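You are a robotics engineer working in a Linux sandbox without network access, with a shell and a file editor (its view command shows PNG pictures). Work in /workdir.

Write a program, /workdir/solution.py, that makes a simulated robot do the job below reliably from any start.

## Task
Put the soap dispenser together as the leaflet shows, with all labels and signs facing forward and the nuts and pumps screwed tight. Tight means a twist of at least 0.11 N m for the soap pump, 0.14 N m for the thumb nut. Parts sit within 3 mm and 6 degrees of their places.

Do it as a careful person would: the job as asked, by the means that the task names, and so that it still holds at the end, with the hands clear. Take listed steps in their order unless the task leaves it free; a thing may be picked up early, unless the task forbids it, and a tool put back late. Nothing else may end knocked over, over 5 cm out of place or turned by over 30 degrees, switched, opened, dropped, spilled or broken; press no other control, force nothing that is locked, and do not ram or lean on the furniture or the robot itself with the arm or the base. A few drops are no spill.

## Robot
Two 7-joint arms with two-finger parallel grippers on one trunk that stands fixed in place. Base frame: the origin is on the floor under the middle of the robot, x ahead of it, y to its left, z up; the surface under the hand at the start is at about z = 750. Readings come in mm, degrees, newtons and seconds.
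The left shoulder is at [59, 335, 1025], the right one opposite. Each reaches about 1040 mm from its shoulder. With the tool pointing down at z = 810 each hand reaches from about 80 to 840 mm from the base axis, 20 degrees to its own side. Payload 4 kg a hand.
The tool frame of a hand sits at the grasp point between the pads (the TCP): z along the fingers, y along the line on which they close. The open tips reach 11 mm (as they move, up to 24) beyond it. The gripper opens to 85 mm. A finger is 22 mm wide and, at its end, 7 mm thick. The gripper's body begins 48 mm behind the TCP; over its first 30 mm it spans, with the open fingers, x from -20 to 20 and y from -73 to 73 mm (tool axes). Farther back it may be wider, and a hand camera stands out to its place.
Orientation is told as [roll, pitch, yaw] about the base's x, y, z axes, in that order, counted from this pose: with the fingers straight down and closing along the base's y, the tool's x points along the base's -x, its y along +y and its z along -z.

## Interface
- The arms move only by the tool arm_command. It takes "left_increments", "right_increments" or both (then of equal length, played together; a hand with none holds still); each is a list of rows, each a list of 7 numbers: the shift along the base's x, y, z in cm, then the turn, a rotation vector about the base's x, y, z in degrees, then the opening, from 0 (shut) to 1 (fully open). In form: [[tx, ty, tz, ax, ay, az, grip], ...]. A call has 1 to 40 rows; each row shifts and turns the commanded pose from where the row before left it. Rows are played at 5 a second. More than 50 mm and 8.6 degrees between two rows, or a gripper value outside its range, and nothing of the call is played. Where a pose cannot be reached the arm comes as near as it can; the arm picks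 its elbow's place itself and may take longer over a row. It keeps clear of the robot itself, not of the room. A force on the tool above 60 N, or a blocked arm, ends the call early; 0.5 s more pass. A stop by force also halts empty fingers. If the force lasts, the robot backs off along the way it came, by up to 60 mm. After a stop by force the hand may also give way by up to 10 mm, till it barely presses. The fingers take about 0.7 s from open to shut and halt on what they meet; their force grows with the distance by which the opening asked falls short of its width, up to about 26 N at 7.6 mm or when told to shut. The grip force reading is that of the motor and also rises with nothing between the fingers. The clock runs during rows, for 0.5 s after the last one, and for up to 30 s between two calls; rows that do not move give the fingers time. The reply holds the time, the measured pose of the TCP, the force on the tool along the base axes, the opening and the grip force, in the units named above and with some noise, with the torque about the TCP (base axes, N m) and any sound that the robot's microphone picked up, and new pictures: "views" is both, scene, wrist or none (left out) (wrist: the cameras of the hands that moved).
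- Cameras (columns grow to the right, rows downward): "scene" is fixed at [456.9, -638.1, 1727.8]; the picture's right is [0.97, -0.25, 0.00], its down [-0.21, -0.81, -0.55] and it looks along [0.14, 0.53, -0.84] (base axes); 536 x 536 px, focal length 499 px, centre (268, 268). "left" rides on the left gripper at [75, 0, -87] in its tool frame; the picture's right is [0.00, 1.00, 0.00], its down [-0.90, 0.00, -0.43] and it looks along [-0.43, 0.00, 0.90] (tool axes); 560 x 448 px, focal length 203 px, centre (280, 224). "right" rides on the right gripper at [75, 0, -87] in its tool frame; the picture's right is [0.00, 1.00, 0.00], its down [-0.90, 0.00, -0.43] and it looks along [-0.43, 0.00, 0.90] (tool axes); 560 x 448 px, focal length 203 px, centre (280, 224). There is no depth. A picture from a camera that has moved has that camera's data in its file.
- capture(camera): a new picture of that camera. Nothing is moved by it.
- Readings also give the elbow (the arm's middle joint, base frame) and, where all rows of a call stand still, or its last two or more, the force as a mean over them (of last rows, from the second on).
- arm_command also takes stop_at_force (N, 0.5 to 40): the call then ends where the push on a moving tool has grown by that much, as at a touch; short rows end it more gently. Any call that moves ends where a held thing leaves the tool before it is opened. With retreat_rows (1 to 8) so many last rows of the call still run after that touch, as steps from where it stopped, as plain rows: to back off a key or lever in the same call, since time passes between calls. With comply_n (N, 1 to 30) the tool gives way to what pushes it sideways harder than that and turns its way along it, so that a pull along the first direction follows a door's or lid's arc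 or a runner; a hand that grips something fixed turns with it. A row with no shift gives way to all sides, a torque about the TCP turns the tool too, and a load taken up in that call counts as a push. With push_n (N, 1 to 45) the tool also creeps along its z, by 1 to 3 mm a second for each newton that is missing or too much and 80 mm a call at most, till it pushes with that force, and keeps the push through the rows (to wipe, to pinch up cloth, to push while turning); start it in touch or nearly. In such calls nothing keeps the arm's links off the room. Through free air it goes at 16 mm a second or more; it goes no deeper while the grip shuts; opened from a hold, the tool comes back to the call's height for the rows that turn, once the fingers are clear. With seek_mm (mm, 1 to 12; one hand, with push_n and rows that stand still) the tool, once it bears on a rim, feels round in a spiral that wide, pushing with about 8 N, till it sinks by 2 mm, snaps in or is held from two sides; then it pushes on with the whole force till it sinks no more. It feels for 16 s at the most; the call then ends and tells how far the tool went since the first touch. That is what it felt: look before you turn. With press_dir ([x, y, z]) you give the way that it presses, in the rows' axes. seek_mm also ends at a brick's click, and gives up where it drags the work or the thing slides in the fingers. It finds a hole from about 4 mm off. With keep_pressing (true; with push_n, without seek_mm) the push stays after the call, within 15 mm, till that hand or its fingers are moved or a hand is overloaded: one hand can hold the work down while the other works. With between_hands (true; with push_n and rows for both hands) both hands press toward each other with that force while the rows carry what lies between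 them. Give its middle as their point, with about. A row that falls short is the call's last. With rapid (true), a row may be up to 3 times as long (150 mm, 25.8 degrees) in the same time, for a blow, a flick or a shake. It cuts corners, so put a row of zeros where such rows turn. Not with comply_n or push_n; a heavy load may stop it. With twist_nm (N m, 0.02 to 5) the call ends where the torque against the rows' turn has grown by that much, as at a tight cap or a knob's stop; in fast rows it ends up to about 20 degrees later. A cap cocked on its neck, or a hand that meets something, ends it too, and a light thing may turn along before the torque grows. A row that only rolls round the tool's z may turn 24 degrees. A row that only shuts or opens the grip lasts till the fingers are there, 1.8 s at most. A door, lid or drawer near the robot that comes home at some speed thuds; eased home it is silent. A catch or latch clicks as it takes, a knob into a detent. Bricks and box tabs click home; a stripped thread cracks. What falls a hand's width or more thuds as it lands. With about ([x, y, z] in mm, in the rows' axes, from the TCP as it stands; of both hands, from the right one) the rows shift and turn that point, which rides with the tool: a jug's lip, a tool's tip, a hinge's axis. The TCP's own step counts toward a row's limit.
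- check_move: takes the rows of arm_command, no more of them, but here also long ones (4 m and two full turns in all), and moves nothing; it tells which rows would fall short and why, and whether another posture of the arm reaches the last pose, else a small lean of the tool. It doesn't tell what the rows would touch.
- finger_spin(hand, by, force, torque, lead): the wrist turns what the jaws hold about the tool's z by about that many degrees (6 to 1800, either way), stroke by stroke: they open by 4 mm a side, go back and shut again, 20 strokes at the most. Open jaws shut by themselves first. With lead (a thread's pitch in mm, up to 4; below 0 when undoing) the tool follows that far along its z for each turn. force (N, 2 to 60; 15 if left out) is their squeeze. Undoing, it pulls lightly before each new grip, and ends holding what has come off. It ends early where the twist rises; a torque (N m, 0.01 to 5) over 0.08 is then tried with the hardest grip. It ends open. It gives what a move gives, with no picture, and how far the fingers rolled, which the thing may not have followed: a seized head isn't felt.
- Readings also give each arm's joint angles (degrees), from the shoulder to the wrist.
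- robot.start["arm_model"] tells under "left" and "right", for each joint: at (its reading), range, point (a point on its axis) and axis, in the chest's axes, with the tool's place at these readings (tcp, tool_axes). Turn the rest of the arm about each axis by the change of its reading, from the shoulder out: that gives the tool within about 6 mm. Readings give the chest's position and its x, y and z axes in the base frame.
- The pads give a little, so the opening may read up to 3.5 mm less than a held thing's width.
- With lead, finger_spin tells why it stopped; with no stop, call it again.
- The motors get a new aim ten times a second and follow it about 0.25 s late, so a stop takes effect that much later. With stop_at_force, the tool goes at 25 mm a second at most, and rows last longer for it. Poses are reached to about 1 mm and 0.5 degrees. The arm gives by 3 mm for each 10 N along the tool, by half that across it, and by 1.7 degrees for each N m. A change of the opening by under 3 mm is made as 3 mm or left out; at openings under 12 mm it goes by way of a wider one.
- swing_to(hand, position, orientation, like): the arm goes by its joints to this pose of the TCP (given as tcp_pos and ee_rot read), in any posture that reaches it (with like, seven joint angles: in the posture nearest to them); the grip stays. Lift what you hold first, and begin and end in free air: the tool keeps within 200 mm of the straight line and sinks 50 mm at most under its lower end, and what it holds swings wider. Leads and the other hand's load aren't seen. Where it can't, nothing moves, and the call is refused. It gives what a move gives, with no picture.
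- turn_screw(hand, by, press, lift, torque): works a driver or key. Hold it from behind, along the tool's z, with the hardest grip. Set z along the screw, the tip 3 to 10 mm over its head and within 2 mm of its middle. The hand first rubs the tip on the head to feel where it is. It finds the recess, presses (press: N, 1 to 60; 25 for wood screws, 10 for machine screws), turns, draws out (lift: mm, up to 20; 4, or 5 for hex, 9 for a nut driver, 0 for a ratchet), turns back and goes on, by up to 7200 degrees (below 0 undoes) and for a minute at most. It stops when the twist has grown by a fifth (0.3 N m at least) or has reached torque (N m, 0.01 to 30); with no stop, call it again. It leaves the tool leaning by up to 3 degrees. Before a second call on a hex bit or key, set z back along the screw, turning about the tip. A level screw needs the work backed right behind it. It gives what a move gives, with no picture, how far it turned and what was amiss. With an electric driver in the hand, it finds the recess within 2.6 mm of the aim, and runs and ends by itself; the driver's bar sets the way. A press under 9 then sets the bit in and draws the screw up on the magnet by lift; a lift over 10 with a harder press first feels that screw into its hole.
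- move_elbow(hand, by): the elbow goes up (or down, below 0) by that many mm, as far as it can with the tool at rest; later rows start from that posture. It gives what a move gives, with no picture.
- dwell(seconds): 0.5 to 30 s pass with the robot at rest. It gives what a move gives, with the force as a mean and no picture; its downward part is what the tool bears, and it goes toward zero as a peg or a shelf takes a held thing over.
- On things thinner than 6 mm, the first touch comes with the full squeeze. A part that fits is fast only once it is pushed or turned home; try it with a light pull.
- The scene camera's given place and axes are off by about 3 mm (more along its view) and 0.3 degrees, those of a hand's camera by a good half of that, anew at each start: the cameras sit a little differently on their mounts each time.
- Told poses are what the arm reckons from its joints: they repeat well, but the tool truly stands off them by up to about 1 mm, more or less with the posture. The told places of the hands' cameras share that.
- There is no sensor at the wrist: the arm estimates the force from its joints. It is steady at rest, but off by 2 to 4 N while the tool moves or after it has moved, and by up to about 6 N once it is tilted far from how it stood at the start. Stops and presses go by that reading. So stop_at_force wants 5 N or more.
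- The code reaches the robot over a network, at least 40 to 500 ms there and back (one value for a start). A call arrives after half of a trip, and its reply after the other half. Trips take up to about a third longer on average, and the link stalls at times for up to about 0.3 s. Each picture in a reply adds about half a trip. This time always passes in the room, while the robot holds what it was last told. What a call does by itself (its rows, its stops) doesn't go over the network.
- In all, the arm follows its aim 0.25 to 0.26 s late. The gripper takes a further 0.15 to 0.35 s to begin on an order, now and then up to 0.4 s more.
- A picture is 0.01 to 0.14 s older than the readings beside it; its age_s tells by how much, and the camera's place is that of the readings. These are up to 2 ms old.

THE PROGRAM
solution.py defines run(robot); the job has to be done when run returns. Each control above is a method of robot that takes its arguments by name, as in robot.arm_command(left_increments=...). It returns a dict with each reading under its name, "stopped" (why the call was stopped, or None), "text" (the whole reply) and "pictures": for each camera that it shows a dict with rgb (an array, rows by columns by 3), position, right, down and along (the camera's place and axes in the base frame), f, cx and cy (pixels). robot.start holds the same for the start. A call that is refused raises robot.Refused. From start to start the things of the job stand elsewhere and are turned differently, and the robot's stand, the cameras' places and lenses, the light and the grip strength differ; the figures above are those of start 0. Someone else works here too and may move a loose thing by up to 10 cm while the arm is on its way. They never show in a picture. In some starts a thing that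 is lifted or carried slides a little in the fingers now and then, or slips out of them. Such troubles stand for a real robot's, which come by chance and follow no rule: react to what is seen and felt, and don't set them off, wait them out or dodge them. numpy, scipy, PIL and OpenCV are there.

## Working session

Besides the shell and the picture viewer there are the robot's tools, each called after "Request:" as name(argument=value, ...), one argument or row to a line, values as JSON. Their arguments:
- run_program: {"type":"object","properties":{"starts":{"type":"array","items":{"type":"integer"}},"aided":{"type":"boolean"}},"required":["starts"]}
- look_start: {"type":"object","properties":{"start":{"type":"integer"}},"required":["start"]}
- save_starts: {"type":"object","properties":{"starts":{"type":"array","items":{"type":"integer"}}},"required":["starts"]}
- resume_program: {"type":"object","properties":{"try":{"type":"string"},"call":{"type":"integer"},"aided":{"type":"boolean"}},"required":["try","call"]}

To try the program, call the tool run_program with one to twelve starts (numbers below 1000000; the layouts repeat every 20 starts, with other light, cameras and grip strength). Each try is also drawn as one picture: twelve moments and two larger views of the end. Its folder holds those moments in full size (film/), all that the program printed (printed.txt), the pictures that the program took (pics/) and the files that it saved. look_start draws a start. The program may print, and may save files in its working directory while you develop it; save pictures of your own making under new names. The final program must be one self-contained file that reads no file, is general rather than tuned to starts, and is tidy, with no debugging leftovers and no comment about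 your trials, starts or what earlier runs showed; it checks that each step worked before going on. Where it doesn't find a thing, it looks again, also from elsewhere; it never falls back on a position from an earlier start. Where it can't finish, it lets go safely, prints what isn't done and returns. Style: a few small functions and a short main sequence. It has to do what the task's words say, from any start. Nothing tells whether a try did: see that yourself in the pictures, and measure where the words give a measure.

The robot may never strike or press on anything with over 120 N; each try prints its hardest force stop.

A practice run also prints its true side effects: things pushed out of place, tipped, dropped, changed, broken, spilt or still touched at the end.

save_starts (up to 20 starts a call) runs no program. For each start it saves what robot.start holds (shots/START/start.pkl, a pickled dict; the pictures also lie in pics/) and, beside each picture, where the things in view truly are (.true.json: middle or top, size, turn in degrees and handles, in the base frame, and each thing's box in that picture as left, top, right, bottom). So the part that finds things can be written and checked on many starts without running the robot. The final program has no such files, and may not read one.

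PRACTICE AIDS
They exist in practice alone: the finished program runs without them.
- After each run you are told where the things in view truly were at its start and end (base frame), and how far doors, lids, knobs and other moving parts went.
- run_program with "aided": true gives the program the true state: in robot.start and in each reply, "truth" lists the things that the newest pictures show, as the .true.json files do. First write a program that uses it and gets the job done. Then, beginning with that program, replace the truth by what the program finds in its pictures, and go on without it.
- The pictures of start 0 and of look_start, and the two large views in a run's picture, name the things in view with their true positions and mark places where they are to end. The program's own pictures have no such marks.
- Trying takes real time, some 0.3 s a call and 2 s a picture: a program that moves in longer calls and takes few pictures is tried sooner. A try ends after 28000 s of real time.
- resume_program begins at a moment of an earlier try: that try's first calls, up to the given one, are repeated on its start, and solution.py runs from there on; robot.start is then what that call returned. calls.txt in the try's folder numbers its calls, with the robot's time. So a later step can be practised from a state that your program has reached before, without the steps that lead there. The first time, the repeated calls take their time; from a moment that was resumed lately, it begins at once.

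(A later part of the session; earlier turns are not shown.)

```bash
cd /workdir && cat src/f_arm* src/g_bench*
```

```text
# ---------------------------------------------------------------- moving

SAFE = 950
DOWN = frame(turn=(0, 180, 0))
STILL = np.zeros(6)


def upright(position, yaw):
    return frame(position) @ spin(yaw) @ DOWN


def attitude(tool):
    """A tool's pose as six numbers: its position, how it leans, and its yaw."""
    axis = np.cross(-UP, tool[:3, 2])
    lean = unit(axis) * np.degrees(np.arctan2(norm(axis), -tool[2, 2]))
    level = frame(turn=-lean) @ tool
    return np.r_[tool[:3, 3], lean[:2], np.degrees(np.arctan2(-level[0, 1], level[1, 1]))]


class Arm:
    """One arm with its camera, and the part that it holds."""

    def __init__(self, robot, side):
        self.robot, self.side, self.sign = robot, side, 1 if side == "left" else -1
        self.shoulder, self.mount, self.white = np.array([59, 335 * self.sign, 1025]), MOUNT, None
        self.aim, self.opening, self.part, self.hold, self.width = frame(), 85, None, None, 0
        self.read(robot.start)

    def read(self, reply):
        position, angles, self.gap, joints = (
            reply[f"{self.side}_{name}"] for name in ("tcp_pos", "ee_rot", "finger_gap", "joint angles"))
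        self.tool = frame(position, Rotation.from_euler("xyz", angles, degrees=True).as_rotvec(degrees=True)) @ DOWN
        self.reply, self.roll = reply, -self.sign * joints[6]
        if reply.get("stopped") or max(apart(self.aim, self.tool)) > 2:
            self.aim = self.tool
        if self.part:
            self.part.pose = self.tool @ self.hold
        if self.part and self.gap < self.width - 5:
            self.part.pose, self.part = None, None
            raise Trouble("it slipped out of the fingers")
        return reply.get("stopped")

    def posture(self, tool):
        """About how the wrist would be rolled and bent at a pose, and how far from the shoulder it would be."""
        wrist = apply(tool, (0, 0, -310)) - self.shoulder
        stretch, ahead = norm(wrist), unit(wrist)
        along, above = (421 ** 2 - 314 ** 2 + stretch ** 2) / (2 * stretch), unit(UP - ahead * ahead[2])
        outward = 0.99 * above + 0.14 * self.sign * unit(np.array([-ahead[1], ahead[0], 0]))
        forearm = unit(wrist - along * ahead - np.sqrt(max(421 ** 2 - along ** 2, 0)) * outward) @ tool[:3, :3]
        return np.degrees(np.arctan2(forearm[1], forearm[0])), np.degrees(np.arccos(forearm[2])), stretch

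    def strain(self, tool):
        """How awkward a pose is for the arm; endless if it is out of reach."""
        roll, bend, stretch = self.posture(tool)
        if abs(roll) < 160 and 25 < bend < 108 and 275 < stretch < 712 and tool[1, 3] * self.sign > -290:
            return (roll / 150) ** 4 + ((stretch - 490) / 200) ** 2
        return np.inf

    def rolled(self, position, roll):
        """The upright pose at which the wrist has a given roll."""
        return upright(position, roll - self.posture(upright(position, 0))[0])

    def lowest(self, tool):
        """The lowest point of the hand and of what it holds."""
        points = hand_shape(round(self.gap), True).cloud
        points = apply(tool, np.r_[points, apply(self.hold, self.part.shape.cloud)] if self.part else points)
        return points[points[:, 2] < points[:, 2].min() + 1].mean(0)

    def aloft(self, tool, height=SAFE):
        return lifted(tool, max(height - self.lowest(tool)[2], 0))

    def eased(self, tool):
        """A pose that is too far off is leant towards the shoulder, about its lowest point."""
        pivot = self.lowest(tool)
        while self.posture(tool)[2] > 714 and tool[2, 2] < -0.3:
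            axis = unit(np.cross(apply(tool, (0, 0, -310)) - pivot, self.shoulder - pivot))
            tool = frame(pivot, 0.5 * axis) @ frame(-pivot) @ tool
        return tool

    def play(self, rows, **options):
        """Plays rows of shifts and turns, and tells why they were stopped, if they were."""
        for batch in (rows[first:first + 40] for first in range(0, len(rows), 40)):
            for row in batch:
                self.aim = moved(self.aim, row[:3], row[3:])
            batch = [np.r_[row[:3] / 10, row[3:], self.opening / 85].tolist() for row in batch]
            if stopped := self.read(self.robot.arm_command(**{f"{self.side}_increments": batch}, **options)):
                return stopped

    def follow(self, poses, pace=48, **options):
        """Moves through poses and tells whether a touch ended that early."""
        rows, at = [], self.aim
        for pose in map(self.eased, poses):
            shift, turn = between(at, pose)
            count = int(max(norm(shift) / pace, norm(turn) / 8.4)) + 1
            rows, at = rows + [np.r_[shift, turn] / count] * count, pose
        blocked = bool(self.play(rows + [STILL], **options)) or max(apart(self.tool, at)) > 5
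        if blocked and not options:
            raise Trouble("the arm fell short")
        self.aim = moved(self.aim, *(0.3 * miss for miss in between(self.aim, self.tool)))
        return blocked

    def lower(self, tool, pace=5):
        """Goes to a pose from straight above, and tells whether it touched something first."""
        heights = steps(max(self.tool[2, 3] - tool[2, 3], 0), 0, 25)
        return self.follow([lifted(tool, z) for z in heights], pace, stop_at_force=8)

    def feel(self):
        """Presses down lightly and feels around for an opening."""
        self.play([STILL] * 2, push_n=8, seek_mm=5, press_dir=[0, 0, -1])
        self.aim = self.tool

    def check_hold(self, view):
        """Learns how the held part sits in the fingers, if a picture shows that it has slid."""
        part, tool = self.part, self.tool
        share = fit(part.shape, part.pose, [view], [], tool, (0.2, 0.2, 0.2, 0.01, 0.01, 0.01))[0]
        options = [(share + 0.08, part.pose)]
        for drop, tilt in product((0, 3, 6, 10), (0, -3, 3, -7, 7)) if share < 0.6 else ():
            guess = lifted(tool @ frame(turn=(0, tilt, 0)) @ self.hold, -drop)
            share, pose = fit(part.shape, guess, [view], [], tool, part.play)
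            options.append((share - 0.006 * (drop + abs(tilt)), pose))
        part.pose = best(options)[1]
        self.hold = inv(tool) @ part.pose
        view.load = [(part.shape, part.pose)]

    def rise(self, height=SAFE):
        if (rest := height - self.lowest(self.tool)[2]) > 5:
            self.follow([lifted(self.aim, z) for z in steps(0, rest, 45)[1:]])

    def travel(self, goal):
        """Goes up, and over everything to above a pose, turning the way round that the wrist allows."""
        self.rise()
        if abs(wrap(self.roll - self.posture(self.tool)[0])) > 25:
            self.unwind()
        start, change = attitude(self.tool), attitude(self.aloft(goal)) - attitude(self.tool)

        def route(turn):
            span = np.r_[change[:5], turn]
            ways = start + np.outer(steps(0, 1, 1 / max(norm(span[:3]) / 45, norm(span[3:]) / 8, 1)), span)
            return [self.aloft(frame(way[:3], (*way[3:5], 0)) @ spin(way[5]) @ DOWN) for way in ways]

        rolls = np.unwrap([self.roll, *(self.posture(tool)[0] for tool in route(wrap(change[5])))], period=360)
        self.follow(route(wrap(change[5]) - 360 * round(rolls[-1] / 360))[1:])

    def unwind(self):
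        """Swings into the usual posture, with the elbow up."""
        self.rise(SAFE + 60)
        angles = Rotation.from_matrix((self.tool @ DOWN)[:3, :3]).as_euler("xyz", degrees=True)
        like = [0, 20, 0, 80, 0, 80, -self.sign * float(self.posture(self.tool)[0])]
        self.read(self.robot.swing_to(hand=self.side, position=self.tool[:3, 3].tolist(), orientation=angles.tolist(), like=like))

    def park(self):
        spot = upright((430, 510 * self.sign, 1110), 180)
        if apart(self.tool, spot)[0] > 10:
            self.travel(spot)
            self.unwind()

    def set_fingers(self, opening):
        self.opening = opening
        self.play([STILL] * 2)


# ---------------------------------------------------------------- the table

SURE, ENOUGH = 0.55, 0.42
Plan = namedtuple("Plan", "arm grip target")


def crowding(tool, opening, cloud):
    """What it costs to bring the hand straight down past a cloud of points; endless if it would hit one."""
    hand, cost = hand_shape(opening, True), 0
    bottom = apply(tool, hand.cloud)[:, 2].min()
    points = apply(inv(tool), cloud[(cloud[:, 2] > bottom - 12) & (norm(cloud[:, :2] - tool[:2, 3], axis=1) < 300)])
    for margin, price in (12, 0.5), (6, 1), (3, 2), (1.5, 3), (0, np.inf):
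        points = points[hand.hides(apply(inv(tool), tool[:3, 3] - 1e5 * UP), points, margin)]
        cost += price if len(points) else 0
    return cost if bottom > TABLE else np.inf


class Bench:
    """Both arms, and what is known of the things on the table."""

    def __init__(self, robot):
        self.arms = [Arm(robot, side) for side in ("left", "right")]
        self.active, self.refused = None, robot.Refused
        self.stand = stand = Thing("stand", STAND)
        board, rack, self.rest = Thing("refill board", BOARD), Thing("pump board", RACK), Thing("plate rest", REST)
        kinds = ("shampoo", GREEN, -70), ("conditioner", ORANGE, 0), ("body wash", PURPLE, 70)
        self.plate = Plate("lock plate", None, stand, (0, 16, 118), self.rest)
        self.parts = [*(Bottle(f"{kind} refill", colour, stand, (x, 16, 12), board) for kind, colour, x in kinds),
                      self.plate,
                      Nut("left thumb nut", GOLD, stand, (-125, 16, 126), rack),
                      Nut("right thumb nut", GOLD, stand, (125, 16, 126), rack),
                      *(Pump(f"{kind} pump", BLACK, stand, (x, 16, 132), rack) for kind, _, x in kinds),
                      *(Sign(f"{kind} sign", colour, stand, (x, -35, 12), board) for kind, colour, x in kinds)]
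        self.things = [self.stand, board, rack, Thing("leaflet", LEAFLET), *self.parts, self.rest]

    def others(self, *skipped):
        held = [arm.part for arm in self.arms]
        return [(thing.shape, thing.pose) for thing in self.things if thing.pose is not None and thing not in (*skipped, *held)]

    def cloud(self, *skipped):
        return np.concatenate([np.zeros((0, 3))] + [apply(pose, shape.cloud) for shape, pose in self.others(*skipped)])

    def move(self, thing, pose):
        for rider in self.parts:
            if rider.base is thing and rider.pose is not None:
                rider.pose = pose @ inv(thing.pose) @ rider.pose
        thing.pose = pose

    def use(self, arm):
        self.arms[arm.sign > 0].park()
        self.active = arm
        return arm

    def look(self, arm):
        arm.play([STILL], views="wrist")
        view = View(arm, arm.reply["pictures"][arm.side])
        if arm.part:
            arm.check_hold(view)
        return view

    def look_from(self, arm, tool, opening=85):
        self.use(arm).rise()
        arm.opening = opening
        arm.travel(tool)
        if arm.tool[2, 3] > tool[2, 3] + 10 and arm.lower(tool):
            raise Trouble("something is in the way")
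        return self.look(arm)

    def find(self, thing, views):
        """Fits a thing where it is expected or else anywhere on the table, and tells whether it was found."""
        others = self.others(thing)
        quality, pose = best(judge(thing, guess, views, others) for guess in thing.expected())
        if quality < SURE:
            rival = best(judge(thing, guess, views, others) for rest in thing.rests for guess in sweep(thing, *rest, views))
            quality, pose = rival if rival[0] > quality + 0.06 else (quality, pose)
        if quality > ENOUGH:
            self.move(thing, pose)
        return quality > ENOUGH

    def orient(self, part, views):
        """Picks the likeliest of a part's lookalike poses, and tells whether it is clearly the one."""
        others = self.others(part)
        options = [judge(part, pose, views, others) for pose in part.lookalikes(part.pose)]
        options = [(quality + 0.25 * marking(part, pose, views, others) - 0.02 * (apart(pose, part.pose)[1] > 12), pose)
                   for quality, pose in options]
        merit, part.pose = best(options)
        facing = part.pose[:3, :3] @ part.facing
        return merit > best([option for option in options if option[1][:3, :3] @ part.facing @ facing < 0.5])[0] + 0.1

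    def overview(self):
        views = []
        for arm in self.arms:
            own = [self.look_from(arm, upright((x, y * arm.sign, 1060), yaw * arm.sign))
                   for x, y, yaw in ((450, 120, 90), (540, 260, 180), (450, 330, 270))]
            table = grid(steps(330, 600, 10), steps(-200, 150, 10), [TABLE])
            arm.white = np.median(np.concatenate([view.probe(view.rgb, table, []) for view in own]), 0)
            views += own
        return views

    def calibrate(self, arm):
        views = [self.look_from(arm, arm.rolled(self.stand.pose[:3, 3] + 225 * UP, roll * arm.sign), opening)
                 for roll, opening in ((120, 85), (0, 50), (-120, 20))]
        calibrate(arm, self.stand, views, self.others(self.stand))

    def survey(self):
        """Looks over the whole table and finds everything that is not on the stand yet."""
        views = self.overview()
        if not self.find(self.stand, views):
            raise Trouble("the stand is not to be seen")
        for arm in self.arms[::-1]:
            if arm.mount is MOUNT:
                self.calibrate(arm)
        for thing in self.things[1:-1]:
            if thing.base is not self.stand and not self.find(thing, views):
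                thing.pose = None
        for part in self.parts:
            if part.base is not self.stand and part.pose is not None:
                self.orient(part, views)
                self.seat(part)
        if self.rest.pose is None and self.plate.pose is not None:
            self.rest.pose = lifted(self.plate.pose, TABLE - self.plate.pose[2, 3])
        return True

    def seat(self, part):
        """Notes what a part stands on."""
        part.base = None
        for base in self.stand, part.store:
            if base.pose is not None and base.shape.distance(apply(inv(base.pose), apply(part.pose, part.shape.cloud))).min() < 2.5:
                part.base = base
                break

    def vantages(self, part):
        """Poses from which to see a part from all round: first from safely above, then from as low as there is room."""
        middle, cloud = apply(part.pose, part.middle), self.cloud()
        arm = min(self.arms, key=lambda arm: arm.posture(upright(middle, 0))[2] - 80 * (arm is self.active))
        for rolls, heights in ((110, -110, 0), [975]), ((-50, 50, 145, -145, 0), steps(middle[2] + 70, 975, 30)):
            for roll in rolls:
                side = arm.rolled(middle, roll * arm.sign) @ frame((60, 0, 0))
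                tools = (arm.eased(lifted(side, height - middle[2])) for height in heights)
                if (tool := next((tool for tool in tools if crowding(tool, 85, cloud) == 0), None)) is not None:
                    yield arm, tool

    def inspect(self, part):
        """Looks at a part from around it until it is clear how it lies. Tells whether it was there."""
        views = []
        for arm, tool in self.vantages(part):
            views.append(self.look_from(arm, tool))
            if len(views) > 1:
                if not all(self.find(thing, views) for thing in (part.base, part) if thing):
                    return False
                if self.orient(part, views):
                    break
        self.seat(part)
        return True

    def search(self, part):
        """Looks for a part from close by, all over the table."""
        for arm, y, x in product(self.arms[::-1], (430, 260, 90), (620, 380)):
            views = [self.look_from(arm, arm.rolled((x, y * arm.sign, 990), roll)) for roll in (90, -90)]
            if self.find(part, views) and self.inspect(part):
                return True

    def locate(self, part):
        """Makes sure of where a part is, and searches for it if it has gone."""
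        if part.pose is None or not self.inspect(part):
            part.pose, part.base = None, None
            self.survey()
            if not (part.pose is not None and self.inspect(part) or self.search(part)):
                raise Trouble("it is nowhere to be seen")

    def plan(self, part):
        """The arm, grip and target with which the part is moved most easily."""
        cloud = self.cloud(part)

        @lru_cache(maxsize=None)
        def room(grip, target):
            pose, grip = part.pose if target is None else targets[target].pose, part.grips[grip]
            return crowding(pose @ grip.pose, grip.opening, np.r_[cloud, apply(pose, part.shape.cloud)])

        targets = [target for target in part.targets() if target.base is self.stand
                   or part.shape.distance(apply(inv(target.pose), self.cloud(part, target.base))).min() > 12]
        options = []
        for arm, (g, grip) in product(self.arms, enumerate(part.grips)):
            if (cost := grip.cost + arm.strain(part.pose @ grip.pose)) < np.inf:
                options += [(cost + target.cost + arm.strain(target.pose @ grip.pose), arm, g, t) for t, target in enumerate(targets)]
        least, plan = np.inf, None
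        for cost, arm, g, t in sorted(options, key=lambda option: option[0]):
            if cost < least and cost + room(g, None) < least and (total := cost + room(g, None) + room(g, t)) < least:
                least, plan = total, Plan(arm, part.grips[g], targets[t])
        if not plan:
            raise Trouble("there is no room to take it")
        return plan
```

```bash
cd /workdir && cat src/h_job*; ls dev; cat dev/rp.py
```

```text
# ---------------------------------------------------------------- the job

def home_in(bench, arm, thing, place, height):
    """Brings the hand to a height above a place on a thing, watching that thing on the way. Returns the tool's goal."""
    hold, sidestep = (lambda: arm.hold, arm.part.sidestep) if arm.part else (frame, 0)
    for _ in range(4 if arm.part else 1):
        views = []
        for side, raised in (sidestep, arm.aloft), (-sidestep, partial(lifted, height=height)):
            before = thing.pose
            views.append(bench.look_from(arm, raised(before @ place @ inv(hold()) @ frame((0, side, 0))), arm.opening))
            if not bench.find(thing, views):
                raise Trouble(f"the {thing.name} is not where it was")
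            if max(apart(before, thing.pose, place[:3, 3])) > 8:
                break
        else:
            return thing.pose @ place @ inv(hold())
    raise Trouble(f"the {thing.name} has been moved")


def approach(bench, arm, part, grip):
    """Brings the open hand closely over a part. Returns the tool's goal."""
    bench.use(arm).set_fingers(grip.opening)
    top = apply(part.pose, part.shape.cloud)[:, 2].max()
    return home_in(bench, arm, part, grip.pose, top + 15 - arm.lowest(part.pose @ grip.pose)[2])


def grasp(arm, goal, grip):
    if arm.lower(goal) and arm.tool[2, 3] > goal[2, 3] + 2.5:
        raise Trouble("the fingers met something")
    arm.set_fingers(0)
    if abs(arm.gap - grip.width) > 3.5:
        arm.set_fingers(grip.opening)
        raise Trouble("the fingers did not close on it")


def pick(bench, arm, part, grip):
    grasp(arm, approach(bench, arm, part, grip), grip)
    arm.hold = inv(arm.tool) @ part.pose
    arm.hold[1, 3] = inv(grip.pose)[1, 3]
    arm.part, arm.width, part.origin, part.base = part, arm.gap, part.pose, None
    arm.follow([lifted(arm.aim, part.depth + 6)], 8)


def let_go(arm, opening):
    arm.part = None
    arm.set_fingers(opening)
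    arm.follow([lifted(arm.aim, 25)], 8)


def insert(arm, goal):
    """Lowers the held part to its goal, feeling for the way in where it catches. Tells whether it got there."""
    for _ in range(3):
        arm.lower(lifted(goal, -7), 2.5)
        if (height := arm.tool[2, 3]) < goal[2, 3] + 2:
            return True
        arm.feel()
        goal = moved(arm.tool, (goal[2, 3] - arm.tool[2, 3]) * UP)
        if arm.tool[2, 3] > height - 1.5:
            return False


def put(bench, arm, part, grip, target):
    for _ in range(3):
        if insert(arm, home_in(bench, arm, target.base, target.place, part.depth + 12)):
            part.base, part.stop, part.tightened = target.base, None, False
            return let_go(arm, grip.opening)
    raise Trouble("it does not go in")


def recover(arm):
    """Sets a held part down where it was taken, or else just lets go, and clears off."""
    if arm.part:
        goal = arm.part.origin @ inv(arm.hold)
        arm.travel(goal)
        arm.lower(lifted(goal, -10))
    if arm.opening == 0:
        let_go(arm, min(arm.gap + 12, 85))
    arm.rise()


def roll(arm, angle, lead=0):
    """Turns the tool clockwise about its own axis, following a thread."""
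    count, axis = int(abs(angle) / 22) + 1, arm.aim[:3, 2]
    if arm.play([np.r_[axis * lead / 360, axis] * angle / count] * count + [STILL]):
        raise Trouble("the turn was stopped")


def screw(bench, part):
    """Turns a part down its thread stroke by stroke, and on until the fingers slip on it."""
    angle, yaw = max(part.angle_left(), 0), part.offset()[1][2]
    _, arm, grip = best((-abs(arm.posture(part.pose @ grip.pose)[0]) / 300 - arm.strain(arm.rolled(part.pose[:3, 3], 0)), arm, grip)
                        for arm, grip in product(bench.arms, part.grips) if not grip.cost)
    position = approach(bench, arm, part, grip)[:3, 3]
    position[2] = apply(bench.stand.pose @ part.place, grip.pose[:3, 3])[2] + 1
    part.stop, angle = yaw - angle, angle + part.excess
    part.pose = bench.stand.pose @ part.place @ spin(part.stop)
    while angle > 0:
        grasp(arm, upright(position, attitude(arm.aim)[5]), grip)
        stroke = min(angle, max(arm.posture(arm.tool)[0] + part.sweep / 2, 10))
        roll(arm, stroke, part.lead)
        arm.set_fingers(grip.opening)
        if (angle := angle - stroke) > 0:
            arm.follow([lifted(arm.aim, part.overhang)])
            roll(arm, -part.sweep)
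    part.tightened = True
    let_go(arm, grip.opening)


def advance(bench, part):
    """Looks how far a part has got and does the next thing for it. Tells whether it was finished already."""
    bench.locate(part)
    if not part.in_place():
        arm, grip, target = bench.plan(part)
        pick(bench, arm, part, grip)
        put(bench, arm, part, grip, target)
    elif part.thread and not (part.tightened and abs(part.angle_left()) < part.doubt):
        screw(bench, part)
    else:
        return True


def persist(bench, name, step, attempts):
    """Repeats a step until it reports success, and clears off after each trouble."""
    for _ in range(attempts):
        try:
            for arm in bench.arms:
                recover(arm)
            if step():
                return True
        except (Trouble, bench.refused) as trouble:
            print(f"{name}: {trouble}")
    return False


def run(robot):
    bench = Bench(robot)
    waiting = list(bench.parts)
    if persist(bench, "survey", bench.survey, 2):
        while waiting and persist(bench, waiting[0].name, partial(advance, bench, waiting[0]), 8):
            waiting.pop(0)
    persist(bench, "parking", lambda: not any(arm.park() for arm in bench.arms), 3)
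    print("Not done: " + ", ".join(part.name for part in waiting) if waiting else "The dispenser is complete.")
base.py
collect.py
debug.py
ed.py
exp1.py
fit0.py
mkresume.py
off.py
offset.py
rp.py
seg.sh
sum.sh
tools.py
"""replay helpers: R=Run('018_start0'); R.view(n); R.bench(n)"""
import sys,pickle,types,glob,json
sys.path.insert(0,'/workdir/dev')
from off import *
ns={}; source('abcdefgh',ns); globals().update({k:v for k,v in ns.items() if not k.startswith('__')})
_start=pickle.load(open('/workdir/data/20.pkl','rb'))[0][1]
class Run:
    def __init__(s,name):
        s.dir=f'/workdir/runs/{name}'; d=pickle.load(open(s.dir+'/looks.pkl','rb')); s.looks={l['n']:l for l in d['looks']}; s.calls=d['calls']
        F=sorted((f[:-4] for f in glob.glob(s.dir+'/pics/*.png')),key=lambda f:int(f.split('/')[-1].split('_')[0])); s.files=dict(zip(list(s.looks)[::-1],F[::-1]))
        s.b=Bench(types.SimpleNamespace(start=_start,Refused=KeyError)); s.t={t.name:t for t in s.b.things}
    def view(s,n,load=True,mount=None):
        l=s.looks[n]; f=s.files[n]; p=json.load(open(f+'.json')); p['rgb']=np.array(Image.open(f+'.png').convert('RGB'))
        last=[k for k in s.looks.values() if k['side']==l['side']][-1]
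        a=types.SimpleNamespace(side=l['side'],tool=l['tool'],gap=l['gap'],mount=last['mount'] if mount is None else mount,white=last['white']); v=View(a,p); v.l=l
        if load and l['held']: v.load=[(s.t[l['held']].shape,l['poses'][l['held']])]
        return v
    def bench(s,n):
        l=s.looks[n]
        for k,p in l['poses'].items(): s.t[k].pose=p
        for a in s.b.arms: a.part=s.t[l['held']] if l['held'] and a.side==l['side'] else None
        return s.b
    def draw(s,n,names=(),size=(700,560),focus=None,g=.8,pad=25,after=False):
        v=s.view(n,False); b=s.bench(n); P=[]
        if after:
            m=min([k for k in s.looks if k>n],default=n); b=s.bench(m)
        for k in names:
            t=s.t[k]; P.append(v.contour(t.shape,t.pose,b.others(t))[0])
        P=np.concatenate(P) if P else np.zeros((0,3))
        if focus is None:
            F=apply(v.camera,np.array([[-280,-224,v.focal],[280,224,v.focal]])); pad=0
        else: F=apply(s.t[focus].pose,s.t[focus].shape.cloud)
        return crop(v,F,size,pad,g,False,P if len(P) else None,str(n))
def P(T): return '%.1f,%.1f,%.1f y%.1f t%.1f' % (*T[:3, 3], np.degrees(np.arctan2(T[1, 0], T[0, 0])), np.degrees(np.arccos(np.clip(T[2, 2], -1, 1))))
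```

```bash
cd /workdir && cat dev/debug.py dev/offset.py dev/mkresume.py dev/sum.sh dev/seg.sh dev/ed.py; cat dev/off.py dev/tools.py; ls runs
```

```text
# ================================================================ DEV WRAPPER
import time as _time, pickle as _pickle, traceback as _tb
np.set_printoptions(precision=1, suppress=True, linewidth=200)
_L = open('debug.txt', 'w'); _S = dict(t=0, n=0, truth={}, bench=None, looks=[], calls=[])
def _log(*a): print(f"[{_S['n']} {_S['t']:.0f}s]", *a, file=_L, flush=True)
def _p(T):
    if T is None: return 'None'
    return '%.1f,%.1f,%.1f y%.1f t%.1f' % (*T[:3, 3], np.degrees(np.arctan2(T[1, 0], T[0, 0])), np.degrees(np.arccos(np.clip(T[2, 2], -1, 1))))
def _tool(a): return '%s %.1f,%.1f,%.1f lean %.0f,%.0f yaw %.0f' % (a.side[0], *attitude(a.tool)) + ' roll %.0f/%.0f' % (a.roll, a.posture(a.tool)[0])
_MID = {STAND: (0, 0, 67.5), BOTTLE: (0, 0, 67.5), PLATE: (0, 0, 4), NUT: (0, 0, 7), PUMP: (0, -7.5, -26), SIGN: (0, 0, 14), BOARD: (0, 0, 8), RACK: (0, 0, 59), LEAFLET: (0, 0, 133), REST: (0, 0, 10)}
def _err(thing, pose=None):
    pose = thing.pose if pose is None else pose
    if pose is None: return ''
    key = 'soap pump' if thing.shape is PUMP else 'thumb nut' if thing.shape is NUT else thing.name
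    c = apply(pose, _MID[thing.shape]); T = [t for t in _S['truth'] if key in t['name']]
    if not T: return ''
    t = min(T, key=lambda t: norm(c - t['centre']))
    return 'ERR %s y%.0f T%d' % (c - t['centre'], wrap(np.degrees(np.arctan2(pose[1, 0], pose[0, 0])) - t['yaw']), t['tilt'])
class _Robot:
    def __init__(s, r): s.r = r; s.start = r.start; s.Refused = r.Refused
    def __getattr__(s, name):
        def call(**kw):
            try: r = getattr(s.r, name)(**kw)
            except s.r.Refused as e: _log('REFUSED', name, e); raise
            _S['n'] += 1; _S['t'] = r.get('time', _S['t'])
            if r.get('pictures'): _S['truth'] = r.get('truth', [])
            side = kw.get('hand') or ('left' if 'left_increments' in kw else 'right')
            extra = [l[:170] for l in r['text'].split('\n') if l and not l.startswith(('left_', 'right_', 'chest', 'time', 'stopped', 'strokes')) and 'allow a turn' not in l and 'picture' not in l]
            if r.get('stopped') or extra: _log('   >', name, side[0], (r.get('stopped') or '')[:100], *extra, r.get(side + '_tcp_pos'), 'F', r.get(side + '_ft_force'), r.get(side + '_ft_torque'), 'gap', r.get(side + '_finger_gap'))
            _S['calls'].append((_S['n'], name, side, {k: v for k, v in r.items() if k.startswith(side) or k in ('time', 'stopped')}))
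            return r
        return call
def _wrap(owner, name, before=None, after=None):
    get = owner.get if isinstance(owner, dict) else lambda n: getattr(owner, n)
    f = get(name)
    def g(*a, **k):
        if before: before(*a, **k)
        t0 = _time.process_time(); r = f(*a, **k); _S['cpu'] = _time.process_time() - t0
        if after: after(r, *a, **k)
        return r
    owner.__setitem__(name, g) if isinstance(owner, dict) else setattr(owner, name, g)
_G = globals(); _Q = []
_wrap(_G, 'judge', after=lambda r, *a: _Q.append(r[0]))
_M = []
_wrap(_G, 'marking', after=lambda r, *a: _M.append(r))
_wrap(Bench, '__init__', after=lambda r, b, *a: _S.update(bench=b))
_wrap(Bench, 'find', lambda *a: _Q.clear(), lambda r, b, t, v: _log('  find', t.name, len(v), 'v', r, 'q %.2f/%.2f n%d' % (_Q[0] if _Q else 0, max(_Q, default=0), len(_Q)), _p(t.pose), _err(t), '%.1fs' % _S['cpu']))
_wrap(Bench, 'orient', lambda *a: (_Q.clear(), _M.clear()), lambda r, b, t, v: len(_Q) > 1 and _log('  orient', t.name, r, ' '.join('%.0f/%.0f' % (100 * q, 10 * m) for q, m in zip(_Q, _M)), _p(t.pose), _err(t)))
def _after_look(v, b, a):
    _S['looks'].append(dict(n=_S['n'], side=a.side, tool=a.tool, gap=a.gap, mount=a.mount, white=a.white, held=a.part and a.part.name, hold=a.hold, before=_S['hold'], poses={t.name: t.pose for t in b.things}, truth=_S['truth']))
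    if a.part:
        d = between(_S['hold'], a.hold); _log(' look', _tool(a), *(('HOLD change', *d) if norm(d[0]) > .01 else ()), 'held', _err(a.part))
    else: _log(' look', _tool(a))
_wrap(Bench, 'look', lambda b, a: _S.update(hold=a.hold), _after_look)
_wrap(Bench, 'plan', after=lambda r, b, p: _log('PLAN', p.name, r[0].side, 'grip', attitude(r[1].pose), 'to', r[2].base.name, _p(r[2].place), 'rolls %.0f %.0f' % (r[0].posture(p.pose @ r[1].pose)[0], r[0].posture(r[2].pose @ r[1].pose)[0]), '%.1fs' % _S['cpu']))
_wrap(Part, 'in_place', after=lambda r, p: _log('IN_PLACE', p.name, r, *p.offset(), 'left %.0f' % p.angle_left() if p.thread and r else ''))
_wrap(Bench, 'survey', lambda b: _log('SURVEY'))
_wrap(Arm, 'unwind', lambda a: _log(' unwind', _tool(a), a.reply[a.side + '_joint angles']), lambda r, a: _log('     ->', _tool(a), a.reply[a.side + '_joint angles']))
_wrap(_G, 'pick', after=lambda r, b, a, p, g: _log(' picked', p.name, _tool(a), 'gap', a.gap))
_wrap(_G, 'let_go', lambda a, o: _log(' let go', _tool(a), a.part and _p(inv(_S['bench'].stand.pose) @ a.part.pose)))
_wrap(_G, 'screw', lambda b, p: _log('SCREW', p.name), lambda r, b, p: _log(' screwed', _tool(b.active)))
_wrap(_G, 'persist', lambda b, n, *a: (_log('=====', n), _S.setdefault('marks', {}).update({_S['n']: _state(b, n)})), lambda r, b, n, *a: _log('===== done', n, r))
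_wrap(_G, 'insert', lambda a, g: _log(' insert goal %.1f,%.1f,%.1f' % tuple(g[:3, 3]), 'aim err', *between(a.aim, a.tool)), lambda r, a, g: _log(' inserted', r, *between(g, a.tool)))
def _state(b, name):
    return dict(name=name, arms=[{k: getattr(a, k) for k in ('mount', 'white', 'opening')} for a in b.arms],
                things=[dict({k: v for k, v in vars(t).items() if k in ('pose', 'origin', 'stop', 'tightened')}, base=t.base and t.base.name) for t in b.things])
def _trouble(self, *a):
    Exception.__init__(self, *a); _log('TROUBLE', *a, '@', '<'.join(f.name for f in _tb.extract_stack()[::-1][1:9] if f.name not in ('g', '<listcomp>', '<genexpr>')))
Trouble.__init__ = _trouble
_run = run
def run(robot):
    try: _run(_Robot(robot))
    except BaseException:
        _log(_tb.format_exc()); print(_tb.format_exc()[-500:])
    finally:
        _log('END cpu %.0f' % _time.process_time()); _pickle.dump(dict(looks=_S['looks'], calls=_S['calls'], marks=_S.get('marks')), open('looks.pkl', 'wb'))

_ins = insert; _seen = set()
def insert(arm, goal):
    if arm.part.name not in _seen and arm.part.shape is not PUMP:
        _seen.add(arm.part.name); a = 2.4 * len(_seen); r = {BOTTLE: 3.5, PLATE: 2, NUT: 2.5, SIGN: 2.5}[arm.part.shape]
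        off = r * np.array([np.cos(a), np.sin(a), 0]); _log('OFFSET', off); goal = moved(goal, off)
    return _ins(arm, goal)
"""mkresume.py run 'part name' : appends the state at the start of that part to solution.py and prints the call"""
import sys,pickle,base64
m=pickle.load(open(f'/workdir/runs/{sys.argv[1]}/looks.pkl','rb'))['marks']
n,st=[(n,s) for n,s in m.items() if s['name']==sys.argv[2]][0]
open('/workdir/solution.py','a').write(f'''
import base64
_st = _pickle.loads(base64.b64decode({base64.b64encode(pickle.dumps(st))!r})); _S['n'] = {n}
_survey = Bench.survey
def _restore(b):
    Bench.survey = _survey; T = {{t.name: t for t in b.things}}
    for a, s in zip(b.arms, _st['arms']): vars(a).update(s)
    for t, s in zip(b.things, _st['things']): vars(t).update(s); t.base = T.get(s['base'])
    _S['skip'] = [p.name for p in b.parts][:[p.name for p in b.parts].index(_st['name'])]
    return True
Bench.survey = _restore
_persist = persist
def persist(b, name, *a): return name in _S.get('skip', ()) or _persist(b, name, *a)
''')
print('call',n)
#!/bin/bash
# compact view of a run's log
for d in "$@"; do echo "## $d"; grep -hE "TROUBLE|REFUSED|SURVEY|Error|HOLD|OFFSET|inserted False|done .* False|END|    > |${X:-zzzz}" /workdir/runs/$d/debug.txt | grep -v "changed by as much\|fingers rolled" | cut -c1-${W:-200}; done
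#!/bin/bash
# seg.sh run from to
awk -F'[][ ]' -v a=$2 -v b=$3 '$2>=a && $2<=b' /workdir/runs/$1/debug.txt | sed 's/stopped in row \([0-9]*\) ([a-z]* hand): the force on the tool changed by as much as was asked; the commanded/touch row \1/; s/stopped in row \([0-9]*\) ([a-z]* hand): the torque grew by the amount asked; the commanded pose is now the mea[a-z]*/twist row \1/; s/arm_command //' | grep -v "unwind\|     ->" | cut -c1-${4:-190}
import glob
def sub(key,*pairs):
    p=glob.glob(f'/workdir/src/{key}_*.py')[0] if len(key)==1 else key; s=open(p).read()
    for a,b in zip(pairs[::2],pairs[1::2]):
        assert s.count(a)==1,(s.count(a),a)
        s=s.replace(a,b)
    open(p,'w').write(s)
def cut(key,a,b,new):
    p=glob.glob(f'/workdir/src/{key}_*.py')[0] if len(key)==1 else key; s=open(p).read()
    assert s.count(a)==1,(s.count(a),a)
    i=s.index(a); j=s.index(b,i+1) if b else len(s)
    open(p,'w').write(s[:i]+new+s[j:])
"""offline helpers: exec the sources, load data"""
import sys,pickle,types,glob,json
import numpy as np, cv2
from PIL import Image
np.set_printoptions(precision=2,suppress=True,linewidth=170)
def source(parts,ns):
    for p in parts: exec(compile(open(glob.glob(f'/workdir/src/{p}_*.py')[0]).read(),p,'exec'),ns)
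def mont(ims,cols,out='/workdir/tmp/a.png'):
    w=max(i.shape[1] for i in ims);h=max(i.shape[0] for i in ims)
    M=np.zeros((h*((len(ims)+cols-1)//cols),w*cols,3),np.uint8)
    for k,i in enumerate(ims): M[h*(k//cols):h*(k//cols)+i.shape[0],w*(k%cols):w*(k%cols)+i.shape[1]]=i
    Image.fromarray(M).save(out)
def crop(v,pts,size=340,pad=8,g=.8,dots=True,extra=None,label=None):
    uv=v.pixels(pts); lo,hi=uv.min(0)-pad,uv.max(0)+pad; c=(lo+hi)/2; size=np.broadcast_to(size,2); s=(size/(hi-lo)).min()
    M=np.array([[-s,0,size[0]/2+c[0]*s],[0,-s,size[1]/2+c[1]*s]])
    im=(255*np.clip(cv2.warpAffine(v.rgb,M,tuple(int(x) for x in size),flags=cv2.INTER_CUBIC),0,1)**g).astype(np.uint8)
    for P,col in ((uv if dots else [],(255,0,0)),([] if extra is None else v.pixels(extra),(0,255,255))):
        for p in P: cv2.circle(im,tuple(((M[:,:2]@p+M[:,2])*16).astype(int).tolist()),14,col,-1,cv2.LINE_AA,4)
    if label: cv2.putText(im,label,(2,13),0,.45,(255,255,0))
    return im
class Start:
    def __init__(s,n,ns,tags=None,cal=True):
        Rot=ns['Rotation']; s.n=n; log=pickle.load(open(f'/workdir/data/{n}.pkl','rb')); s.views=[]; s.arms={}; seen={}
        for tag,r in log:
            for t in r.get('truth',[]):
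                if not any(k==t['name'] and np.linalg.norm(np.subtract(u['centre'],t['centre']))<15 for (k,_),u in seen.items()): seen[t['name'],len(seen)]=t
            for side,p in r['pictures'].items():
                if side=='scene': continue
                tool=ns['frame'](r[side+'_tcp_pos'],Rot.from_euler('xyz',r[side+'_ee_rot'],degrees=True).as_rotvec(degrees=True))@ns['frame'](turn=(0,180,0))
                a=s.arms.setdefault(side,types.SimpleNamespace(side=side,mount=ns['frame']((75,0,-87),Rot.from_euler('xyz',[-25.45,0,90],degrees=True).as_rotvec(degrees=True))))
                a.tool,a.gap=tool,r[side+'_finger_gap']
                if tags is None or tag in tags:
                    v=ns['View'](a,p); v.tag=tag; v.gap=a.gap; s.views.append(v)
        s.truth=list(seen.values())
        for h,a in s.arms.items():
            tab=ns['grid'](ns['steps'](330,600,10),ns['steps'](-200,150,10),[750]); V=s.v('survey',h)
            if V: a.white=np.median(np.concatenate([ns['sample'](v.rgb,v.pixels(tab[v.sees(tab,[])])[None])[0] for v in V]),0)
        try:
            M=pickle.load(open('/workdir/tmp/mounts.pkl','rb'))[n]; s.cal={h:m[0] for h,m in M.items()}; s.stand={h:m[1] for h,m in M.items()}
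            if cal:
                for h,a in s.arms.items(): a.mount=s.cal[h]
        except FileNotFoundError: pass
    def t(s,name): return [t for t in s.truth if name in t['name']]
    def v(s,tag,side=None): return [v for v in s.views if v.tag in tag.split() and side in(None,v.arm.side)]
def dims(build,D,items,ns,free=None,sig=2.,reach=1.5,rounds=2):
    """items: (view,pose,others,fingers); build(D,view)->shape. Returns updated D."""
    D=dict(D); free=free or list(D); apply=ns['apply']; inv=np.linalg.inv; D0=dict(D)
    for _ in range(rounds):
        R=[];M=[];W=[]; cache={}
        for v,pose,others,fingers in items:
            def sh(k):
                key=(k,None if fingers else v.gap)
                if key not in cache: cache[key]=build({**D,**({k:D[k]+1e-4} if k else {})},v)
                return cache[key]
            eye=apply(inv(pose),v.camera[:3,3])
            def raw(s):
                p,a,o,r=np.split(s.edges,[3,6,9],1); n=ns['unit'](np.cross(a,p-eye))*np.sign(r); return p+n*abs(r),a,(n*o).sum(1)>=.69*np.linalg.norm(o,axis=1)
            p,a,ok=raw(sh(None)); ok&=~sh(None).hides(eye,p,-.3); ok&=v.sees(apply(pose,p),others,fingers)
            if ok.sum()<4: continue
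            m,w,g=v.match(apply(pose,p[ok]),a[ok]@pose[:3,:3].T,reach); g=g@pose[:3,:3]
            R.append(np.array([(((raw(sh(k))[0]-p)[ok]*g).sum(1)*1e4 if len(sh(k).edges)==len(p) else 0*m) for k in free]).T); M.append(m); W.append(w*.1)
        R,M,W=map(np.concatenate,(R,M,W))
        st=ns['solve'](R,M,W,reach,np.array([D[k]-D0[k] for k in free]),[sig]*len(free))
        for k,d in zip(free,st): D[k]+=d
    print(' '.join(f'{k}={D[k]:.2f}' for k in free),'| med',np.median(abs(M[W>.05])).round(3),len(M))
    return D
import numpy as np, cv2, json, pickle, sys
from PIL import Image
sys.path.insert(0,'/workdir/dev')
from base import *
def load(path):
    p=json.load(open(path.replace('.png','.json')))
    p={k:(np.array(v) if isinstance(v,list) else v) for k,v in p.items()}
    p['rgb']=np.array(Image.open(path).convert('RGB')); return p
def proj(p,X):
    d=np.asarray(X,float)-p['position']
    z=d@p['along']
    return np.stack([p['cx']+p['f']*(d@p['right'])/z-.5,p['cy']+p['f']*(d@p['down'])/z-.5],-1)
def rect(p,o,ex,ey,xr,yr,s=4,grid=10,gamma=1):
    xs=np.arange(xr[0],xr[1],1/s); ys=np.arange(yr[1],yr[0],-1/s)
    X=np.array(o)+xs[None,:,None]*np.array(ex)+ys[:,None,None]*np.array(ey)
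    uv=proj(p,X).astype(np.float32)
    im=cv2.remap(p['rgb'],uv[...,0],uv[...,1],cv2.INTER_CUBIC)
    im=(255*(im/255.)**gamma).astype(np.uint8)
    if grid:
        ov=im.copy()
        for x in range(int(np.ceil(xr[0]/grid))*grid,int(xr[1]),grid):
            u=int(round((x-xr[0])*s)); cv2.line(ov,(u,0),(u,im.shape[0]),(255,0,0) if x%50==0 else (0,255,255),1)
            if x%(2*grid)==0: cv2.putText(im,str(x),(u+1,10),0,.38,(255,255,0),1); cv2.putText(ov,str(x),(u+1,10),0,.38,(255,255,0),1)
        for y in range(int(np.ceil(yr[0]/grid))*grid,int(yr[1]),grid):
            v=int(round((yr[1]-y)*s)); cv2.line(ov,(0,v),(im.shape[1],v),(255,0,0) if y%50==0 else (0,255,255),1)
            if y%(2*grid)==0: cv2.putText(im,str(y),(0,v-1),0,.38,(255,255,0),1); cv2.putText(ov,str(y),(0,v-1),0,.38,(255,255,0),1)
        im=cv2.addWeighted(im,.72,ov,.28,0)
    return im
def mont(ims,cols,out):
    w=max(i.shape[1] for i in ims);h=max(i.shape[0] for i in ims)
    M=np.zeros((h*((len(ims)+cols-1)//cols),w*cols,3),np.uint8)
    for k,i in enumerate(ims): M[h*(k//cols):h*(k//cols)+i.shape[0],w*(k%cols):w*(k%cols)+i.shape[1]]=i
    Image.fromarray(M).save(out)
002_start13
003_start0
004_start0
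005_start0
006_start0
007_start0
008_start0
009_start0
010_start0
011_start0
012_start0
013_start0
014_start20
014_start22
015_start21
015_start23
015_start24
015_start25
015_start26
015_start27
015_start28
015_start29
015_start30
015_start31
015_start32
015_start33
016_start34
016_start35
016_start36
016_start37
016_start38
016_start39
017_start0
018_start0
019_start0
020_start0
020_start1
020_start13
020_start3
020_start5
020_start7
021_start1
021_start10
021_start2
021_start7
021_start8
021_start9
```

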